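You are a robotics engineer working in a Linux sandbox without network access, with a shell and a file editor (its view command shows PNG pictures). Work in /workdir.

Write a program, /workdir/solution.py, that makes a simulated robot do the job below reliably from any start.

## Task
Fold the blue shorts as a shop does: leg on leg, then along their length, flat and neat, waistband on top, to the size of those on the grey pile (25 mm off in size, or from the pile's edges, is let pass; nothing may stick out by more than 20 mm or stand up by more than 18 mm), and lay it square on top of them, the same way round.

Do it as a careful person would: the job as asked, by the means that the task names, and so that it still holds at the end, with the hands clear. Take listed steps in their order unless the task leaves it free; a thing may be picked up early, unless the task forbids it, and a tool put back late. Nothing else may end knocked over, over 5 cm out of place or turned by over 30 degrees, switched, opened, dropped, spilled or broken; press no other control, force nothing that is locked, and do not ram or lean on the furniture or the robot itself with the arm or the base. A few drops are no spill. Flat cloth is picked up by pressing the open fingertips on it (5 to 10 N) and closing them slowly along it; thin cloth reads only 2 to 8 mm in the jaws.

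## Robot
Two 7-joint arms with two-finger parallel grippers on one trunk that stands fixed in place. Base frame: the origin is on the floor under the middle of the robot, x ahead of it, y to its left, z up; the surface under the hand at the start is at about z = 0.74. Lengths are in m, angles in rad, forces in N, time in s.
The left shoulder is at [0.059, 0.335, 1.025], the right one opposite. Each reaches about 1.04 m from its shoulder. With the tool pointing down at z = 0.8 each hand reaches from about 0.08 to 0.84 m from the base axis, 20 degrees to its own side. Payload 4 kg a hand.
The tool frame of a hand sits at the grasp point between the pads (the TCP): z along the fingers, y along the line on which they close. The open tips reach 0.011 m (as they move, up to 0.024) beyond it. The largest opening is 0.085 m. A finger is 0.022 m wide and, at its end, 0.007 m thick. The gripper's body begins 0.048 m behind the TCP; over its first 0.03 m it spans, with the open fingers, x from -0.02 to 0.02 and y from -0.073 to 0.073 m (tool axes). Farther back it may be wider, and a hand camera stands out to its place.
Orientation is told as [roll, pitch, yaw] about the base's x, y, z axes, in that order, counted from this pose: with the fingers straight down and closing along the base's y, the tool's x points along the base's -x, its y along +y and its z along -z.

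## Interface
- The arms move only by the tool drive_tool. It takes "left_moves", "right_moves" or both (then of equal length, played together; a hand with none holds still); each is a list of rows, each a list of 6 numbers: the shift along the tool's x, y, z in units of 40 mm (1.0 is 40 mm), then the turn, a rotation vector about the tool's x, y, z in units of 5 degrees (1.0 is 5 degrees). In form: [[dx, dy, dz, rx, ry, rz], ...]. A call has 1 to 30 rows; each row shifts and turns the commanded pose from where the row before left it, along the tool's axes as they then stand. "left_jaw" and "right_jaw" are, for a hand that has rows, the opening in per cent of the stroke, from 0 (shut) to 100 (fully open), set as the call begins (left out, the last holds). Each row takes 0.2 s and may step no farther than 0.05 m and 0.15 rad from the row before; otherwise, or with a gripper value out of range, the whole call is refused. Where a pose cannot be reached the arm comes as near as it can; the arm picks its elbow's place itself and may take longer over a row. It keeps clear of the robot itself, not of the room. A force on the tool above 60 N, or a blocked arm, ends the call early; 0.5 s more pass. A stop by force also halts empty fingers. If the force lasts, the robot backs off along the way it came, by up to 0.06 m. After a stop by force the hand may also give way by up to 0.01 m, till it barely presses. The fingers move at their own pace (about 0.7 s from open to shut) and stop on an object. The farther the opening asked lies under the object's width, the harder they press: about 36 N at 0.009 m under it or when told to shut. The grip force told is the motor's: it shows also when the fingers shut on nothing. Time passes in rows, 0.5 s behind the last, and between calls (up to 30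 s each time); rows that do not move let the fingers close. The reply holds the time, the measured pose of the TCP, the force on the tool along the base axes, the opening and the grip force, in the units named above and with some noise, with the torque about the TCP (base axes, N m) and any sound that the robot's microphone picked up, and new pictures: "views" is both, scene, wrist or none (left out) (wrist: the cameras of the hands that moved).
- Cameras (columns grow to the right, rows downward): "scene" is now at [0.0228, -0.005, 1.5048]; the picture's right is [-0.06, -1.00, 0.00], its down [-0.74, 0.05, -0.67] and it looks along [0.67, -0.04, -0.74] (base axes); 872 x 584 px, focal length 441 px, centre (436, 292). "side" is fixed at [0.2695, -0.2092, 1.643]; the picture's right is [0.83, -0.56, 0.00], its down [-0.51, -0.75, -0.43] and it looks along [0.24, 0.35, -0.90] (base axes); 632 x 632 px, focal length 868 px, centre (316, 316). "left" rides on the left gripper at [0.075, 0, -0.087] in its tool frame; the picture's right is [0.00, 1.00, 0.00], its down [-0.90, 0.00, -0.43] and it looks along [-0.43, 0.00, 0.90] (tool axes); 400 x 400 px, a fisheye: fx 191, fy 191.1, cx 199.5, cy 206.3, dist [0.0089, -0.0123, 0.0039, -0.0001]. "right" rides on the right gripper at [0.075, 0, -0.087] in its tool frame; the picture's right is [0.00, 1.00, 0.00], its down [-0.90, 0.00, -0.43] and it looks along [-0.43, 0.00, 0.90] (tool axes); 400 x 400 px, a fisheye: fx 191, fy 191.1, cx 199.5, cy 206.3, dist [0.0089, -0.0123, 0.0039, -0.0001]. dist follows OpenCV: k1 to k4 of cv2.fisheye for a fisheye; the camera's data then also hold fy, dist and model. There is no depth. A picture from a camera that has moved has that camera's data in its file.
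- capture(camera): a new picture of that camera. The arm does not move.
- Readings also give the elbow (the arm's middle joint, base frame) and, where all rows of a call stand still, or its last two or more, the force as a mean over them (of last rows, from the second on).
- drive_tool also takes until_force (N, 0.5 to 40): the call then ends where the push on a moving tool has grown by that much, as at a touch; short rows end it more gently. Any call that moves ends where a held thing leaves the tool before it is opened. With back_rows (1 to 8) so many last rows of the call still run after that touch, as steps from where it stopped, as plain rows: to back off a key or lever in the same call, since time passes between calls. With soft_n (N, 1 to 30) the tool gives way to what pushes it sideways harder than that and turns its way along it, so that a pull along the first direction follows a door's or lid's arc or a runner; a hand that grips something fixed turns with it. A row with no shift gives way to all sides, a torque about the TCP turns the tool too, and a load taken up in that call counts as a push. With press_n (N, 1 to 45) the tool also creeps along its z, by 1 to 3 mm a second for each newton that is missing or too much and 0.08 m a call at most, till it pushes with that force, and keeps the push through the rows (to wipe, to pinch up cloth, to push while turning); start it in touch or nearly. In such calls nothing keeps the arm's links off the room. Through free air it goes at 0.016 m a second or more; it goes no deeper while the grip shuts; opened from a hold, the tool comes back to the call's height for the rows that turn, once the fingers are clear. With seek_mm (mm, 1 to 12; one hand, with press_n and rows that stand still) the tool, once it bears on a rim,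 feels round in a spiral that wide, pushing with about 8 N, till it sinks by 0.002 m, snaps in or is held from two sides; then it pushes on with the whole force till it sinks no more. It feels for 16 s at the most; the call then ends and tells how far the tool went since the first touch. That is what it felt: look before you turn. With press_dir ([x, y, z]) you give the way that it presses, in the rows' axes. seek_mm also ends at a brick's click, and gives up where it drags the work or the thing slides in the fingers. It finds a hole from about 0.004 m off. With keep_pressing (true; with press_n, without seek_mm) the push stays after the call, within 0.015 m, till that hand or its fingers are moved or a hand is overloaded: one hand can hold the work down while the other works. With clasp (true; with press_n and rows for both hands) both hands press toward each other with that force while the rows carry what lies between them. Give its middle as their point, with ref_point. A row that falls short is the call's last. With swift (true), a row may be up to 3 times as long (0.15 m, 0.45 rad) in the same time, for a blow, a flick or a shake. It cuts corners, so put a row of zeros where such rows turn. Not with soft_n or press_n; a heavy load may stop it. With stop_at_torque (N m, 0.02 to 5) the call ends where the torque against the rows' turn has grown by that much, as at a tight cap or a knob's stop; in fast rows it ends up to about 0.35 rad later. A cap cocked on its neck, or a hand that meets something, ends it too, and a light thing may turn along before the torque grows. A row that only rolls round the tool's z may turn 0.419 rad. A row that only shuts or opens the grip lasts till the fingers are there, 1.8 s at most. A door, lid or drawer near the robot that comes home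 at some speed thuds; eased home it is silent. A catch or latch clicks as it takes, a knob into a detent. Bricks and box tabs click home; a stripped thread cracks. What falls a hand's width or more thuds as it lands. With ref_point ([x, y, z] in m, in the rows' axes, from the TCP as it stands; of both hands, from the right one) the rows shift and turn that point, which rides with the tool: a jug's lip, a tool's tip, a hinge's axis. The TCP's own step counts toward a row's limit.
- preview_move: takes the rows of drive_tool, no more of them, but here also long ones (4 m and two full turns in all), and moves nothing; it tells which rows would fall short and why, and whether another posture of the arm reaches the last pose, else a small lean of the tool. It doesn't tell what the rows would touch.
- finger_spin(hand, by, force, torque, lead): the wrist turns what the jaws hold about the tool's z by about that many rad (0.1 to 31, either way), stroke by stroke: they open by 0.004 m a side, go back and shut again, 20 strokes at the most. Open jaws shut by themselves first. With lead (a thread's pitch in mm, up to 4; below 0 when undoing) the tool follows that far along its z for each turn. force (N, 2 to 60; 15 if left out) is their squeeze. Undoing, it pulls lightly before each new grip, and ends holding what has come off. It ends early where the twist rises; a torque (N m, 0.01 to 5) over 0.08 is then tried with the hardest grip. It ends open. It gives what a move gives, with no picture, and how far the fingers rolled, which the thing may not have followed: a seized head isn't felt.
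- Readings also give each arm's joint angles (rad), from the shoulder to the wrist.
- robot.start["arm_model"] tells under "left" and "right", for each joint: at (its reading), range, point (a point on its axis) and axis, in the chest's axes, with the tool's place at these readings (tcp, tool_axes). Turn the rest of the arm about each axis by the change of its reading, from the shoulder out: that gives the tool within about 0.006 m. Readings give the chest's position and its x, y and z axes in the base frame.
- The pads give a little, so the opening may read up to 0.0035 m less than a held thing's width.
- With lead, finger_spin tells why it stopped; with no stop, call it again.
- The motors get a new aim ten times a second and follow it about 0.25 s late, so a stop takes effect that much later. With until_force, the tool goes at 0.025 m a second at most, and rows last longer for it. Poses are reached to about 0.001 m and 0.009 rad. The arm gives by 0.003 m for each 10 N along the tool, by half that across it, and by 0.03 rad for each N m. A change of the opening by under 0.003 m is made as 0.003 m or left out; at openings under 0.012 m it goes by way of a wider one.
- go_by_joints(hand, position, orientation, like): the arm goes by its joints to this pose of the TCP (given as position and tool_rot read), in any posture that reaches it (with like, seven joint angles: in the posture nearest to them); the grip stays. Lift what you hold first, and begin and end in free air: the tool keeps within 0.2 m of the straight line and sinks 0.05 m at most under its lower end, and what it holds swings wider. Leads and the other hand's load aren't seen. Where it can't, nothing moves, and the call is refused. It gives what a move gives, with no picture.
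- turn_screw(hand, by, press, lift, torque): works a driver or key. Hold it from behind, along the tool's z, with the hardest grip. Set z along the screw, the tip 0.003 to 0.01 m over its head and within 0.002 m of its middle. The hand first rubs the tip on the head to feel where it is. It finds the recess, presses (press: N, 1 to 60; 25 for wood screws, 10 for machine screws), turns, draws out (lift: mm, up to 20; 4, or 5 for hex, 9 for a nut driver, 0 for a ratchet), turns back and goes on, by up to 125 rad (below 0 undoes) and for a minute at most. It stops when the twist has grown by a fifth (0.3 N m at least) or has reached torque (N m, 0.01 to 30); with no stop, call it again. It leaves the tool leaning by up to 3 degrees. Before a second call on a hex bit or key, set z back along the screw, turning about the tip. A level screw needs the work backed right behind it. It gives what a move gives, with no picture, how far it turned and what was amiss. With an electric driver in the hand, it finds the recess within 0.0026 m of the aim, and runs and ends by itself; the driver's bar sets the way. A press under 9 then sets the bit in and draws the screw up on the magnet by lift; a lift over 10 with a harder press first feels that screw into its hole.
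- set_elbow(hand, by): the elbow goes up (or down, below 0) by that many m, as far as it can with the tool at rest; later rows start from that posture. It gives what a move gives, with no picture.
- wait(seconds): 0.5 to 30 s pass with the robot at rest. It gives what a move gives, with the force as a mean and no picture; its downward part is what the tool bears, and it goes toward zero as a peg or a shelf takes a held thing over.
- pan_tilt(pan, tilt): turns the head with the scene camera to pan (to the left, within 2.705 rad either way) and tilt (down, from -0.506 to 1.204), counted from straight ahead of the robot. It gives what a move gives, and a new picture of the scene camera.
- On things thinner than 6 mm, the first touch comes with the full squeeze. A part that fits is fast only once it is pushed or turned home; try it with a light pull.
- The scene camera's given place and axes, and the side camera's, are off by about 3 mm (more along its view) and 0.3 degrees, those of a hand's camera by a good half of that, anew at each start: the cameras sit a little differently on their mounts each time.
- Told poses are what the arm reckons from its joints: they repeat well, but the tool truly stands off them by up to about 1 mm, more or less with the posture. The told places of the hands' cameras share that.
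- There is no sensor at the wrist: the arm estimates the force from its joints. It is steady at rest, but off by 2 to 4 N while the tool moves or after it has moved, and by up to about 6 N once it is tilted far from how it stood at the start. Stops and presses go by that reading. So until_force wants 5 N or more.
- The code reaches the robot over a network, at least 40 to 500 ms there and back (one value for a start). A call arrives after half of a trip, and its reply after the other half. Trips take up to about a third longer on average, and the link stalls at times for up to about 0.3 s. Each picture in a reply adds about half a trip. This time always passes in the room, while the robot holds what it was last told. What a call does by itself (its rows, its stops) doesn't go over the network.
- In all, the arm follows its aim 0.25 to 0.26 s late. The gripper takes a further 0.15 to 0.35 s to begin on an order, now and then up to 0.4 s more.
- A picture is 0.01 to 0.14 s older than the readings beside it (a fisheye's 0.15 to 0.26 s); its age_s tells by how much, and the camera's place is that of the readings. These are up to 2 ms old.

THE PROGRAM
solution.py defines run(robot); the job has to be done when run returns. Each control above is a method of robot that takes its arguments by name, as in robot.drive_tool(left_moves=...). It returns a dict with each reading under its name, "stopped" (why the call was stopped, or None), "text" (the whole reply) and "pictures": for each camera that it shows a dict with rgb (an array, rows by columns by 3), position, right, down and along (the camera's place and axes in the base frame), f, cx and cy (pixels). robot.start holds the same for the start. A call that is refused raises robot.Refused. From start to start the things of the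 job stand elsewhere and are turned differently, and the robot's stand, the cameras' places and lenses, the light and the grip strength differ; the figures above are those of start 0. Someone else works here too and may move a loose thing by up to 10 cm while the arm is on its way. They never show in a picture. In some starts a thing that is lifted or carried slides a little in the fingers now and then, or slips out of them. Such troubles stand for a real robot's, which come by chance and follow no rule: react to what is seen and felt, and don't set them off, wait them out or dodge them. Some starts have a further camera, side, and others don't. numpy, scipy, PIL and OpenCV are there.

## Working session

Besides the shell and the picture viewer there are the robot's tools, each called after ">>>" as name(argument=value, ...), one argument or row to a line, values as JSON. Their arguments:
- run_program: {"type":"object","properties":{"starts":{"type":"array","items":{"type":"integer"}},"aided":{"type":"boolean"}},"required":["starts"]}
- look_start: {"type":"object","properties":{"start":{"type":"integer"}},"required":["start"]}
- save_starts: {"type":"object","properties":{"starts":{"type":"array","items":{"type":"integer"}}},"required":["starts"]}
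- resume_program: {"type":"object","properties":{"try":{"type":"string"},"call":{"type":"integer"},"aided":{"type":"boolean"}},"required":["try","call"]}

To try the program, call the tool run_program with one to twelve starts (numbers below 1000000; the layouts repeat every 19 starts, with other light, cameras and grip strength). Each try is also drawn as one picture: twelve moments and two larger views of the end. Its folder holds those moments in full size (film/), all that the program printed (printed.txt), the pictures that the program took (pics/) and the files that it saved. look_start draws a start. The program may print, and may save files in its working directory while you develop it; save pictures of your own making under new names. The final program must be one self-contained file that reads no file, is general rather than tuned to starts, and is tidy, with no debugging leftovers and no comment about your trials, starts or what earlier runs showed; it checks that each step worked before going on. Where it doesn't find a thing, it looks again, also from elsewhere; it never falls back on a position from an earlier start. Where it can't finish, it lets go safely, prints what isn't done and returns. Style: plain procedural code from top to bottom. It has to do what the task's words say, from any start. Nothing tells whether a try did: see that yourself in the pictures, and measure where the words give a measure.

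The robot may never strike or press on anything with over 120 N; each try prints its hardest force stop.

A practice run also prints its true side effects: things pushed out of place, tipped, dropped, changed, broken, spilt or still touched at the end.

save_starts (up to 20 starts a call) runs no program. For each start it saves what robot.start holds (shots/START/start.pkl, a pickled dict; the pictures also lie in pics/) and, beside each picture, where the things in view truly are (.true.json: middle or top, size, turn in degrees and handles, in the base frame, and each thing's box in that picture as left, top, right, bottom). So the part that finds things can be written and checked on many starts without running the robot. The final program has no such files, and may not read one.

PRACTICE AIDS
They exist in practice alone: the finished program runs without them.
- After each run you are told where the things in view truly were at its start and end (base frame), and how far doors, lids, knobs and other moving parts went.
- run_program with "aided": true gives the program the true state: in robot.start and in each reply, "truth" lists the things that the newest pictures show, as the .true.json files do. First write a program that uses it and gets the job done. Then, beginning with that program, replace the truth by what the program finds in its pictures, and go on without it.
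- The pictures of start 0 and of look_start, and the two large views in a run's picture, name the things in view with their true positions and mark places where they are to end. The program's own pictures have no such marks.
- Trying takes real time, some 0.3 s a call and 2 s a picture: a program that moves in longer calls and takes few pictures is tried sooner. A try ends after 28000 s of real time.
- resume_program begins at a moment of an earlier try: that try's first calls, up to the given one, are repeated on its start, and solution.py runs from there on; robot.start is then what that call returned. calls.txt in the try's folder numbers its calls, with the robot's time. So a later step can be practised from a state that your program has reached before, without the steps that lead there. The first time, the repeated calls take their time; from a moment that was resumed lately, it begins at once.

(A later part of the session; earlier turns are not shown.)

```bash
cd /workdir; ls; wc -l dev/*.py; cat dev/dbg.py dev/p1.py
```

```text
__pycache__
dev
pics
runs
shots
solution.py
start0
   169 dev/base.py
    19 dev/cam.py
    24 dev/clear.py
    26 dev/dbg.py
    49 dev/dry.py
    17 dev/e1.py
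    56 dev/e2.py
    82 dev/e3.py
   154 dev/e4.py
   191 dev/e5.py
    22 dev/e6.py
    31 dev/e_arm.py
    14 dev/ends.py
    48 dev/fake.py
    16 dev/lays.py
    56 dev/lib0.py
   149 dev/lib1.py
    64 dev/lib2.py
    63 dev/lib3.py
    14 dev/mont.py
   199 dev/motion.py
   298 dev/old2_p2.py
   249 dev/old2_p3.py
   206 dev/old_p1.py
   298 dev/old_p2.py
   249 dev/old_p3.py
   220 dev/p1.py
   366 dev/p2.py
   310 dev/p3.py
    23 dev/seq.py
    45 dev/stage.py
    18 dev/t_dry.py
    37 dev/t_e5.py
    25 dev/t_fit.py
    20 dev/t_flat.py
    30 dev/t_pile.py
    19 dev/t_pile2.py
    27 dev/t_pile3.py
    37 dev/t_table.py
    18 dev/t_x.py
   114 dev/x1.py
   142 dev/x2.py
  4214 total
import os, time
T0 = time.time()

def say(*a):
    with open('log.txt', 'a') as f:
        print('[%d|%5.1f|%4.0f]' % (STATE.get('n', 0), STATE.get('t', 0), time.time() - T0), *[np.round(np.asarray(x, float), 3).tolist() if isinstance(x, (np.ndarray, float, np.floating)) else x for x in a], file=f)

def log_reply(r):
    STATE['n'] = STATE.get('n', -1) + 1
    if r.get('pictures'):
        say('PIC')
        for o in r.get('truth') or []:
            if 'blue' in o['name']: STATE['T'] = o; say('   TRUTH', o['top_z'], o['lies_open'], o['own_corners'], o['neck'], o['corners'])
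            if 'grey' in o['name'] and o['centre'][2] > 0.756: STATE['P'] = np.array([*o['centre'][:2], np.radians(o['yaw'] + 90)])

def log_drive(r, poses, kw):
    say('  drive', len(list(poses.values())[0]), ' '.join('%s=%s' % (k[:7], v if isinstance(v, (str, bool, list)) else round(v)) for k, v in kw.items()), r['stopped'] or '', *[(h[0], np.round(AIM[h], 3).tolist(), r[h + '_force'], r[h + '_gripper_width'], np.round(r[h + '_joint angles'], 1)[[0, 2, 6]].tolist()) for h in poses])
    for l in r['text'].split('\n'):
        if 'reach' in l or 'sound' in l or 'clear' in l or 'short by' in l: say('     !', l)

class Done(Exception):
    pass

def start_number():
    return int(os.getcwd().split('start')[-1])
V = {}
import cv2
import numpy as np
from scipy.ndimage import map_coordinates
from scipy.optimize import minimize
from scipy.spatial.transform import Rotation as Rot

HANDS = ('left', 'right')
SIDE = {'left': 1., 'right': -1.}
SHOULDER = {'left': np.array([0.059, 0.335, 1.025]), 'right': np.array([0.059, -0.335, 1.025])}
HEAD = np.array([0.02, 0., 1.5])
DOWN = np.diag([1., -1., -1.])
TABLE_Z = 0.74
PILE_Z = TABLE_Z + 0.032

# Outlines run clockwise. The shorts' frame: origin in the middle of the waistband, legs along +x.
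MIRROR = np.array([1, -1])
SEAM = np.array([(0, .178), (.04, .18), (.10, .212), (.18, .245), (.27, .272), (.425, .305)])
INSEAM = np.array([(.455, .052), (.31, .027), (.282, .016), (.27, 0)])
HIPS = np.vstack([SEAM[4::-1] * MIRROR, SEAM[:5]])
HALF = np.vstack([[(0, 0)], INSEAM[::-1] * MIRROR, SEAM[::-1] * MIRROR, [(0, 0)]])
# Folded shorts about their middle: waistband at +x, the fold across the legs at -x, the seat at +y.
FOLDED = np.array([(.136, .155), (.131, -.045), (.086, -.047), (.064, -.06), (.062, -.136), (.046, -.153),
                   (-.10, -.139), (-.136, -.123), (-.135, .156), (.136, .155)])
NOTCH = 2.27    # the direction from the notch beside the waistband to the middle

# Pictures are mapped onto this grid, a view from straight above.
CELL = 0.002
GX, GY = np.meshgrid(np.arange(1.3, 0.0, -CELL), np.arange(1.0, -1.1, -CELL), indexing='ij')
GRID = np.stack([GX, GY], -1)

STATE = {}      # the newest readings
AIM = {}        # each hand's commanded pose: x, y, z, lean toward x, lean toward y, yaw
HELD = set()    # the hands that hold cloth
ROOM = {}       # the table's and the pile's places


class Lost(Exception):
    """A step did not work."""


class Spoiled(Lost):
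    """The shorts do not lie as the step needs them."""


# ---------------------------------------------------------------- plane geometry

def unit(v):
    v = np.asarray(v, float)
    return v / (np.linalg.norm(v, axis=-1, keepdims=True) + 1e-12)


def heading(a):
    return np.stack([np.cos(a), np.sin(a)], -1)


def angle(v):
    return np.arctan2(v[..., 1], v[..., 0])


def wrap(a):
    return (a + np.pi) % (2 * np.pi) - np.pi


def turned(P, a):
    return np.asarray(P) @ np.array([heading(a), heading(a + np.pi / 2)])


def placed(P, pose):
    return turned(P, pose[2]) + pose[:2]


def local(P, pose):
    return turned(np.asarray(P) - pose[:2], -pose[2])


def on_table(u, v):
    """The point u away from the robot and v to its left, along the table's edges."""
    return turned([u, v], ROOM['turn'])


def extreme(P, direction):
    s = P @ heading(direction)
    return P[s > s.max() - 0.004].mean(0)


def outward(P, p):
    """The direction in which the tip p of the point set P points."""
    return angle(p - P[np.linalg.norm(P - p, axis=1) < 0.05].mean(0))


def filled(P, p):
    """How much of a small circle round p the point set P fills: a quarter at a square corner."""
    return (np.linalg.norm(P - p, axis=1) < 0.045).sum() * CELL ** 2 / (np.pi * 0.045 ** 2)


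def bounds(P):
    return np.percentile(P, [0.1, 99.9], axis=0)


def inside(outline, p):
    """How far p lies inside the outline; below zero outside."""
    return cv2.pointPolygonTest(outline.astype(np.float32), (float(p[0]), float(p[1])), True)


def floor(p):
    """The height of what bears the cloth at p."""
    return PILE_Z if inside(FOLDED, local(p[:2], ROOM['pile'])) > -0.025 else TABLE_Z


# ---------------------------------------------------------------- seeing

def project(c, P):
    d = np.asarray(P, float) - c['position']
    x, y, z = d @ c['right'], d @ c['down'], d @ c['along']
    if c.get('model') == 'fisheye':
        r = np.hypot(x, y) + 1e-12
        t, k = np.arctan2(r, z), c['dist']
        s = t * (1 + k[0] * t ** 2 + k[1] * t ** 4 + k[2] * t ** 6 + k[3] * t ** 8) / r
        return np.stack([c['cx'] + c['f'] * x * s, c['cy'] + c['fy'] * y * s], -1)
    z = np.maximum(z, 1e-6)
    return np.stack([c['cx'] + c['f'] * x / z, c['cy'] + c['f'] * y / z], -1)


def from_above(c, z, image=None, border=0):
    px = project(c, np.dstack([GRID, np.full_like(GX, z)])).astype(np.float32)
    return cv2.remap(c['rgb'] if image is None else image, px[..., 0], px[..., 1], cv2.INTER_LINEAR, borderValue=border)


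def sample(image, P):
    return map_coordinates(image, [(GX[0, 0] - P[..., 0]) / CELL, (GY[0, 0] - P[..., 1]) / CELL], order=1, mode='nearest')


def area(mask):
    return mask.sum() * CELL ** 2


def blue(rgb):
    f = cv2.GaussianBlur(rgb, (0, 0), 0.8).astype(np.float32)
    return ((f[..., 2] - f[..., 0]) / (f[..., 2] + f[..., 0] + 12) > 0.13) & (f[..., 2] > f[..., 1])


def shorts_mask(c, z=TABLE_Z + 0.006):
    """Where the shorts lie: the largest blue patch, and those that a finger in the view may have cut off from it."""
    m = cv2.morphologyEx(blue(from_above(c, z)).astype(np.uint8), cv2.MORPH_OPEN, np.ones((3, 3), np.uint8))
    n, labels = cv2.connectedComponents(cv2.dilate(m, np.ones((31, 31), np.uint8)))
    return (m > 0) & (labels == np.argmax(np.bincount(labels[m > 0], minlength=n)))


def edge_points(outline):
    """Points along an outline, and their outward normals."""
    P, N = [], []
    for a, b in zip(outline[:-1], outline[1:]):
        n = max(1, round(np.linalg.norm(b - a) / 0.01))
        P += [a + (b - a) * (i + 0.5) / n for i in range(n)]
        N += [turned(unit(b - a), np.pi / 2)] * n
    return np.array(P), np.array(N)


def fit(image, outline, around, span, reach=0.015):
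    """The pose at which the image is brightest inside the outline and darkest outside, and that contrast."""
    P, N = edge_points(outline)
    mid = P.mean(0)
    image = image.astype(np.float32)
    coarse = cv2.GaussianBlur(image, (0, 0), 3)[::4, ::4]
    best = (-np.inf,)
    for a in around + np.radians(np.arange(-span, span + 1, 5)):
        kernel = np.zeros((121, 121), np.float32)
        for sign in (1, -1):
            i, j = np.round(60 - turned(P - mid - sign * reach * N, a) / (4 * CELL)).astype(int).T
            np.add.at(kernel, (i, j), sign / len(P))
        match = cv2.filter2D(coarse, -1, kernel, borderType=cv2.BORDER_REPLICATE)
        i, j = np.unravel_index(match.argmax(), match.shape)
        best = max(best, (match[i, j], *GRID[4 * i, 4 * j], a))
    soft = cv2.GaussianBlur(image, (0, 0), 2)

    def contrast(x, d):
        return sample(soft, placed(P - mid - d * N, x)) - sample(soft, placed(P - mid + d * N, x))

    simplex = best[1:] + np.vstack([np.zeros(3), np.diag([.008, .008, .04])])
    x = minimize(lambda x: -np.mean([contrast(x, k * reach) for k in (.25, .6, 1)]), simplex[0], method='Nelder-Mead',
                 options={'initial_simplex': simplex, 'xatol': 3e-4}).x
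    return np.array([*placed(-mid, x), x[2]]), contrast(x, max(reach, 0.008))


def find_table(c, heap):
    """The table's turn, and where its near and its left edge lie."""
    grey = np.log(cv2.GaussianBlur(c['rgb'].astype(np.float32).mean(2), (0, 0), 1.2) + 8)
    edges = np.hypot(cv2.Sobel(grey, cv2.CV_32F, 1, 0), cv2.Sobel(grey, cv2.CV_32F, 0, 1)) / 8
    edges, grey = from_above(c, TABLE_Z, edges, 1.), from_above(c, TABLE_Z, grey)
    ring = abs(np.linalg.norm(GRID - heap, axis=2) - 0.2) < 0.04
    plain = (edges < 0.018) & (grey > np.percentile(grey[ring], 70) - 0.55)
    n, labels = cv2.connectedComponents(cv2.morphologyEx(plain.astype(np.uint8), cv2.MORPH_OPEN, np.ones((7, 7), np.uint8)), connectivity=4)
    top = labels == 1 + np.argmax(np.bincount(labels[ring], minlength=n)[1:])
    soft = cv2.GaussianBlur(top.astype(np.float32), (0, 0), 3)
    rim = top & ~cv2.erode(top.astype(np.uint8), np.ones((3, 3), np.uint8)).astype(bool)
    P, N = GRID[rim], -unit(np.dstack([cv2.Sobel(soft, cv2.CV_32F, 0, 1), cv2.Sobel(soft, cv2.CV_32F, 1, 0)])[rim])

    def line(inward, least):
        n = heading(inward)
        votes, at = np.histogram((P - heap)[N @ n > 0.9] @ n, np.arange(-1.2, -least, 0.004))
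        votes = np.convolve(votes, [1, 2, 1], 'same')
        return votes.max(), at[votes.argmax()] + 0.002 + heap @ n

    turn = max(np.radians(np.arange(-70, 70, 0.5)), key=lambda a: line(a, 0.1)[0])
    return {'turn': turn, 'near': line(turn, 0.1)[1], 'left': -line(turn - np.pi / 2, 0.25)[1]}


def find_pile(c):
    """The pose of the grey pile in this picture, or None."""
    rgb = from_above(c, PILE_Z - 0.01)
    grey = np.log(rgb.astype(np.float32).mean(2) + 8)
    U = turned(GRID, -ROOM['turn'])
    seen = (abs(U[..., 0] - ROOM['near'] - 0.37) < 0.36) & (abs(U[..., 1] - ROOM['left'] + 0.75) < 0.73) & (rgb.max(2) > 0) & ~blue(rgb)
    if not seen.any():
        return None
    dark = np.median(grey[seen]) - grey
    pose, contrast = fit(np.where(seen & (dark < 1.3), np.clip(dark, -0.3, 0.8), 0), FOLDED, ROOM['turn'], 45, 0.006)
    say('pile', pose, np.percentile(contrast, 30), STATE.get('P'))
    return pose if np.percentile(contrast, 30) > 0.08 else None
```

```bash
cd /workdir; cat dev/p2.py
```

```text
# ---------------------------------------------------------------- poses of a hand

def leaning(q):
    return Rot.from_rotvec(q[..., [4, 3, 3]] * [1, -1, 0])


def frame(q):
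    """The tool's axes, as columns, at the pose or poses q."""
    return (leaning(q) * Rot.from_rotvec(q[..., 5:] * [0, 0, 1])).as_matrix() @ DOWN


def pose_of(p, R, yaw_near):
    lean = unit(R[..., :2, 2]) * np.arccos(np.clip(-R[..., 2:, 2], -1, 1))
    q = np.concatenate([p + 0 * R[..., 0], lean, 0 * lean[..., :1]], -1)
    q[..., 5] = yaw_near + wrap(angle(leaning(q).inv().apply(R[..., 0])) - yaw_near)
    return q


def measured(h, yaw_near):
    R = Rot.from_euler('xyz', STATE[h + '_tool_rot']).as_matrix() @ np.diag([-1., 1., -1.])
    return pose_of(np.array(STATE[h + '_position']), R, yaw_near)


def overhang(width):
    """How far the fingertips reach beyond the TCP at this opening."""
    return 0.0243 - 0.057 * (1 - np.sqrt(1 - ((width / 2 - 0.0055) / 0.057) ** 2))


def tip(h):
    return AIM[h][:3] + overhang(0.004) * frame(AIM[h])[:, 2]


def at_tip(Q):
    """Poses given for the shut fingertips, as poses of the TCP."""
    Q[:, :3] -= overhang(0.004) * frame(Q)[:, :, 2]
    return Q


def shifted(q, dz, dxy=(0., 0.)):
    return q + np.array([*dxy, dz, 0, 0, 0])


def first_reached(h, Q):
    """The first of these poses that the arm reaches with its elbow out and its wrist clear of the body, or None."""
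    z = frame(Q)[:, :, 2]
    wrist = Q[:, :3] - 0.31 * z
    gap = np.linalg.norm(wrist - SHOULDER[h], axis=1, keepdims=True)
    along = (wrist - SHOULDER[h]) / gap
    out = unit(np.cross([0, 0, SIDE[h]], along))
    bend = np.arccos(np.clip((0.3143 ** 2 + gap ** 2 - 0.4208 ** 2) / (2 * 0.3143 * gap), -1, 1))
    forearm = along * np.cos(bend) - (0.66 * SIDE[h] * np.cross(along, out) + 0.75 * out) * np.sin(bend)
    twist = Q[:, 5] - angle(leaning(Q).inv().apply(forearm))
    good = (0.29 < gap[:, 0]) & (gap[:, 0] < 0.70) & ((forearm * z).sum(1) > np.cos(1.92)) & (abs(twist) < 2.85)
    good &= ((wrist[:, 0] > 0.24) | (SIDE[h] * wrist[:, 1] > 0.55)) & (np.linalg.norm(wrist - HEAD, axis=1) > 0.28)
    return Q[good.argmax()] if good.any() else None


def nearest_first(a, b, wanted):
    A = np.stack(np.meshgrid(a, b), -1).reshape(-1, 2)
    return A[np.argsort(np.linalg.norm(A - wanted, axis=1))]


def hand_pose(h, p, yaw, lean=(0., 0.)):
    """The pose with the shut fingertips at p whose lean is nearest to the one given."""
    change = nearest_first(np.arange(-33, 57) * 0.03, np.arange(-6, 7) * 0.1, (0, 0))
    lean = lean + turned(change, angle(np.array(p[:2]) - SHOULDER[h][:2]))
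    q = first_reached(h, at_tip(np.hstack([np.tile(p, (len(lean), 1)), lean, np.full((len(lean), 1), yaw)])))
    if q is None:
        say('NO POSE', h, np.array(p), yaw)
        raise Lost('out of reach')
    return q


def edge_pose(h, p, inward, roll, tilt, width=0.008, give=1.5):
    """A pose across an edge, with the outer fingertip down at p, or None. It leans by roll toward `inward`, and by tilt
    toward the right of that; the roll gives way to the reach by up to `give`, and the tilt if that is not enough."""
    side = np.sign(tilt)
    A = nearest_first(roll + np.arange(-give, give + 0.01, 0.05), 4 * tilt + np.arange(-12, 13) * 0.2, (roll, 4 * tilt)) / [1, 4]
    A = A[(A[:, 0] < 1.6) & (abs(A[:, 1]) < 1.1)]
    R = (Rot.from_euler('z', inward) * Rot.from_euler('YX', -A) * Rot.from_euler('z', -side * np.pi / 2)).as_matrix() @ DOWN
    across = -side * R[:, :, 1]
    tcp = p + across * width / 2 - overhang(width) * R[:, :, 2]
    tcp[:, 2] += np.maximum(0.007 * across[:, 2], -(width + 0.007) * across[:, 2]) + 0.011 * abs(R[:, 2, 0])
    return first_reached(h, pose_of(tcp, R, inward - side * np.pi / 2))


def view_pose(h, p):
    """A pose from which the hand's camera sees the cloth round p."""
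    radial = angle(p - SHOULDER[h][:2])
    t = np.array(sorted(np.arange(-0.5, 1.2, 0.05), key=abs))[:, None]
    Q = np.hstack([np.tile([*p, TABLE_Z], (len(t), 1)), t * heading(radial), radial + 0 * t])
    Q[:, :3] -= frame(Q) @ [0.075, 0, 0.33]
    return first_reached(h, Q)


def pinch_pose(h, p, z, yaw, width):
    """A pose with both open fingertips on the level z around p; the yaw gives way where the reach asks for it."""
    radial = angle(p - SHOULDER[h][:2])
    for k in np.linspace(0, 1, 11):
        y = yaw + (radial - yaw) * k
        t = np.array(sorted(np.arange(-0.6, 0.76 + 0.35 * k, 0.04), key=abs))[:, None]
        back = overhang(width) * np.sin(t) - 0.011 * np.cos(t) * np.clip(t / 0.2, -1, 1)
        height = z + overhang(width) * np.cos(t) + 0.011 * abs(np.sin(t))
        q = first_reached(h, np.hstack([p - back * heading(y), height, t * heading(y), y + 0 * t]))
        if q is not None:
            return q
    say('NO PINCH POSE', h, np.array(p), yaw)
    raise Lost('out of reach')


def closing_along(h, p, direction):
    """The yaw that closes the fingers along this direction, with the hand's camera away from the shoulder."""
    radial = angle(p - SHOULDER[h][:2])
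    return radial + wrap(2 * (direction + np.pi / 2 - radial)) / 2


def resting(h):
    return np.array([0.38, SIDE[h] * 0.57, 1.08, 0, 0, 0])


# ---------------------------------------------------------------- moving

def note(reply):
    STATE.update({k: v for k, v in reply.items() if k != 'pictures'})
    log_reply(reply)
    return reply


def row(a, b):
    A, B = frame(a), frame(b)
    return [float(v) for v in (*(A.T @ (b[:3] - a[:3]) / 0.04), *(Rot.from_matrix(A.T @ B).as_rotvec() / np.radians(5)))]


def drive(robot, poses, **options):
    """One call that takes each hand through its poses, a row each."""
    rows = {h + '_moves': [row(a, b) for a, b in zip([AIM[h]] + qs[:-1], qs)] for h, qs in poses.items()}
    reply = note(robot.drive_tool(**rows, **options))
    STATE['short'] = False
    for h, qs in poses.items():
        now = measured(h, qs[-1][5])
        off = np.linalg.norm(now[:3] - qs[-1][:3]) > 0.01 or np.linalg.norm(row(now, qs[-1])[3:]) > 0.6
        STATE['short'] |= off and 'press_n' not in options
        AIM[h] = now if off or reply['stopped'] or 'press_n' in options else qs[-1].copy()
    log_drive(reply, poses, options)
    return reply


def move(robot, paths, speed=0.24, hold=0, **options):
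    """Take the hands through their waypoints together, at one speed or at one for each stretch."""
    if any(q is None for w in paths.values() for q in w):
        say('NO POSE', *[(h, [q is not None for q in w]) for h, w in paths.items()])
        raise Lost('out of reach')
    paths = {h: np.vstack([AIM[h], *w]) for h, w in paths.items()}
    step = 0.2 * np.asarray(speed)
    if step.max() > 0.049:
        options['swift'] = True
    D = np.array([np.diff(w, axis=0) for w in paths.values()])
    turn = np.linalg.norm(D[..., 3:5], axis=2) + abs(D[..., 5])
    s = np.cumsum([0, *(np.maximum(np.linalg.norm(D[..., :3], axis=2), turn / 3).max(0) / step + 1e-9)])
    at = np.concatenate([np.linspace(0, s[-1], max(1, int(np.ceil(s[-1] - 1e-6))) + 1)[1:], np.full(hold, s[-1])])
    poses = {h: [np.array([np.interp(t, s, w[:, k]) for k in range(6)]) for t in at] for h, w in paths.items()}
    for i in range(0, len(at), 30):
        reply = drive(robot, {h: qs[i:i + 30] for h, qs in poses.items()}, **options)
        if reply['stopped']:
            raise Lost(reply['stopped'])
        if any(is_empty(h) for h in HELD):
            raise Lost('the cloth slipped out')
        if STATE['short']:
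            break
    return reply


def path(hands, where, steps):
    return {h: [hand_pose(h, *where(h, s)) for s in steps] for h in hands}


def still(hands, rows=1):
    return {h: [AIM[h]] * rows for h in hands}


def jaws(hands, width):
    return {h + '_jaw': min(100., width / 0.00085) for h in hands}


def is_empty(h):
    return STATE[h + '_gripper_width'] < 0.0008


def set_posture(robot, h):
    note(robot.go_by_joints(hand=h, position=[float(v) for v in resting(h)[:3]], orientation=[0., 0., np.pi],
                            like=[-1.25, 0.62, -1.3, 1.4, 0.6, 1.6, 0.]))
    AIM[h] = measured(h, 0.)
    say('posture', h, AIM[h], STATE[h + '_joint angles'])


def park(robot):
    """Both hands out of the head's view, with their elbows out."""
    away = [h for h in HANDS if np.linalg.norm(AIM[h] - resting(h)) > 0.02]
    if away:
        move(robot, {h: [shifted(AIM[h], 0.05 * (AIM[h][2] < 0.95)), resting(h)] for h in away}, speed=0.45)
    for h in away:
        if STATE['short'] or not -2.1 < STATE[h + '_joint angles'][2] < -0.6:
            set_posture(robot, h)


def head_view(robot):
    return note(robot.capture(camera='scene'))['pictures']['scene']


def look(robot):
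    """Where the shorts lie, seen from the head with the hands out of the way."""
    park(robot)
    return shorts_mask(head_view(robot))


def hand_views(robot, places):
    """Pictures from the hands' cameras, each of its place."""
    return move(robot, {h: [view_pose(h, p)] for h, p in places.items()}, speed=0.45, hold=1, views='wrist')['pictures']


# ---------------------------------------------------------------- handling cloth

def corner_near(mask, p, out, radius=0.07):
    P = GRID[mask]
    if not len(P):
        raise Lost('the shorts are not in view')
    d = np.linalg.norm(P - p, axis=1)
    return extreme(P[d < max(radius, d.min() + 0.03)], out)


def pinch(robot, poses, force=7):
    """From above these poses: press the open fingertips on the cloth and shut them along it."""
    move(robot, {h: [shifted(q, 0.04), shifted(q, 0.012), q] for h, q in poses.items()}, speed=[0.24, 0.2, 0.08])
    drive(robot, still(poses, 2), press_n=force)
    drive(robot, still(poses), press_n=force, **jaws(poses, 0))
    HELD.update(h for h in poses if not is_empty(h))
    if not HELD.issuperset(poses):
        raise Lost('the fingers shut on nothing')


def hover(robot, poses, width):
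    reply = move(robot, {h: [shifted(q, 0.085)] for h, q in poses.items()}, speed=0.45, hold=1, views='wrist', **jaws(poses, width))
    if STATE['short']:
        raise Lost('out of reach')
    return reply['pictures']


def pinch_corners(robot, corners, width, inset):
    """corners: for each hand the corner's place, the way it points and the way the fingers are to close."""
    def poses(at):
        return {h: pinch_pose(h, at[h] - inset * heading(out), floor(at[h]) + 0.005, closing_along(h, at[h], closing), width)
                for h, (_, out, closing) in corners.items()}

    pictures = hover(robot, poses({h: c[0] for h, c in corners.items()}), width)
    at = {h: corner_near(shorts_mask(pictures[h], floor(p) + 0.006), p, out, 0.06) + 0.002 * heading(out) for h, (p, out, _) in corners.items()}
    say('pinch', *[(h, np.round(corners[h][0], 3).tolist(), np.round(at[h], 3).tolist()) for h in corners])
    if any(np.linalg.norm(at[h] - corners[h][0]) > 0.08 for h in corners):
        raise Lost('the shorts have been moved')
    pinch(robot, poses(at))


def sweep_poses(edges, inward, tilt, thick, width, opening):
    """The poses in which the inner fingers pin the layers while the outer ones have swept in from `width` to `opening`."""
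    roll = min(thick / (opening + 0.007), 0.45)
    ahead = np.array([*heading(inward), 0]) * (0.85 * (width - opening) - 0.007)
    poses = {h: edge_pose(h, p + ahead, inward, roll, tilt[h], opening, give=0.1) for h, p in edges.items()}
    if any(q is None for q in poses.values()):
        say('NO SWEEP POSE', edges, inward, roll, tilt)
        raise Lost('out of reach')
    return poses


def sweep_shut(robot, edges, inward, tilt, thick, width):
    """From above these edges: grip all their layers."""
    move(robot, {h: [shifted(q, 0.015), shifted(q, 0.002)] for h, q in sweep_poses(edges, inward, tilt, thick, width, width).items()}, speed=[0.2, 0.08])
    drive(robot, still(edges, 2), press_n=6)
    for opening in np.linspace(width, 0, 5)[1:]:
        poses = sweep_poses(edges, inward, tilt, thick, width, max(opening, 1.5 * thick))
        drive(robot, {h: [(AIM[h] + q) / 2, q] for h, q in poses.items()}, press_n=6, **jaws(edges, opening))
    HELD.update(edges)
    if any(STATE[h + '_gripper_width'] < 0.005 for h in edges):
        raise Lost('the fingers did not catch all layers')


def edge_at(mask, pose, x, y):
    P = local(GRID[mask], pose)
    P = P[(abs(P[:, 1] - y) < 0.014) & (abs(P[:, 0] - x) < 0.08)]
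    if len(P) < 50 or abs(P[:, 0].min() - x) > 0.04:
        raise Lost('the shorts have been moved')
    return np.percentile(P[:, 0], 0.5)


def grip_edge(robot, pose, x, lanes, tilt, thick, width):
    """Grip the near edge, at about x in the frame `pose`, with each hand in its lane. Gives how deep each hand holds it."""
    def edges(at):
        return {h: np.array([*placed([at[h], y], pose), floor(placed([at[h] - 0.03, y], pose))]) for h, y in lanes.items()}

    pictures = hover(robot, sweep_poses(edges({h: x for h in lanes}), pose[2], tilt, thick, width, width), width)
    at = {h: edge_at(shorts_mask(pictures[h], TABLE_Z + thick), pose, x, y) for h, y in lanes.items()}
    sweep_shut(robot, edges(at), pose[2], tilt, thick, width)
    say('edge', x, at, lanes)
    return {h: local(tip(h)[:2], pose)[0] - at[h] for h in lanes}


def let_go(robot, hands, width=0.04, brush=None):
    """Open and rise; with brush, first draw each hand that way, so that it lays the pinched bit down."""
    hands = list(hands)
    HELD.difference_update(hands)
    drive(robot, still(hands), **jaws(hands, width))
    ways = {}
    for h in hands:
        q = shifted(AIM[h], 0, 0.05 * heading(brush[h])) if brush else AIM[h]
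        back = -0.04 * frame(q)[:, 2]
        ways[h] = [q, shifted(q, back[2], back[:2]), shifted(q, back[2] + 0.05, back[:2])]
    move(robot, ways, speed=[0.1, 0.24, 0.24])


def tension():
    return (np.array(STATE['right_force']) - STATE['left_force']) @ unit(tip('left') - tip('right')) / 2


def hang_and_lay(robot, ends, trail, length, travel, yaws, low, widest=0, swing=False):
    """Lift the cloth till it hangs, then sink toward `ends` so that it lies down behind the hands in the direction `trail`.
    Two hands draw it taut first, up to `widest`; a swing throws its lower edge out before it touches."""
    hands, ends = list(ends), dict(ends)
    start, yaw0 = {h: tip(h) for h in hands}, {h: AIM[h][5] for h in hands}
    yaw1 = {h: (yaw0[h] + yaws[h]) / 2 for h in hands}
    high = TABLE_Z + length + 0.04

    def hanging(h, back=0.):
        return np.array([*(ends[h] + (travel - back) * heading(trail)), high]), yaw1[h]

    def rising(h, s):
        return start[h] + (hanging(h)[0] - start[h]) * [s ** 1.5, s ** 1.5, min(1, 1.15 * s)], yaw0[h] + (yaw1[h] - yaw0[h]) * s

    def sinking(h, s):
        bottom = floor(ends[h]) + low
        return [*(ends[h] + travel * (1 - s) * heading(trail)), bottom + (high - bottom) * (1 - s) ** 1.35], yaw1[h] + (yaws[h] - yaw1[h]) * s

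    while travel > 0.6 * length and any(np.linalg.norm(hanging(h)[0] - SHOULDER[h]) > 0.96 for h in hands):
        travel -= 0.02
    move(robot, path(hands, rising, np.linspace(0.05, 1, 9)), speed=[0.12, 0.24] + [0.33] * 7, hold=2)
    while widest and tension() < 4 and np.linalg.norm(ends['left'] - ends['right']) < widest - 0.005:
        d = ends['left'] - ends['right']
        ends = {h: ends[h] + SIDE[h] * unit(d) * min(0.03, widest - np.linalg.norm(d)) / 2 for h in hands}
        move(robot, path(hands, hanging, [0.]), hold=2)
    down = path(hands, sinking, np.linspace(0.1, 1, 10))
    if swing:
        to_and_fro = path(hands, hanging, [0.11, 0.22, 0.11, 0.])
        move(robot, {h: to_and_fro[h] + down[h] for h in hands}, speed=[0.37] * 2 + [0.45] * 2 + [0.55] * 5 + [0.4, 0.3, 0.24, 0.24, 0.15])
    else:
        move(robot, down, speed=[0.24] * 9 + [0.15])


def put_down(robot):
    """Bring whatever is still held down to the table, and let go."""
    HELD.difference_update([h for h in HANDS if is_empty(h)])
    if HELD and max(AIM[h][2] for h in HELD) > TABLE_Z + 0.12:
        free = {h: [shifted(AIM[h], 0.05), resting(h)] for h in HANDS if h not in HELD}
        if free:
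            move(robot, free, speed=0.45)
        shift = on_table(ROOM['lane'], ROOM['middle']) - np.mean([tip(h)[:2] for h in HELD], axis=0)
        move(robot, {h: [hand_pose(h, [*(tip(h)[:2] + shift * k), z], AIM[h][5]) for k, z in ((0.5, tip(h)[2]), (1, TABLE_Z + 0.07))] for h in HELD})
    let_go(robot, HANDS)
```

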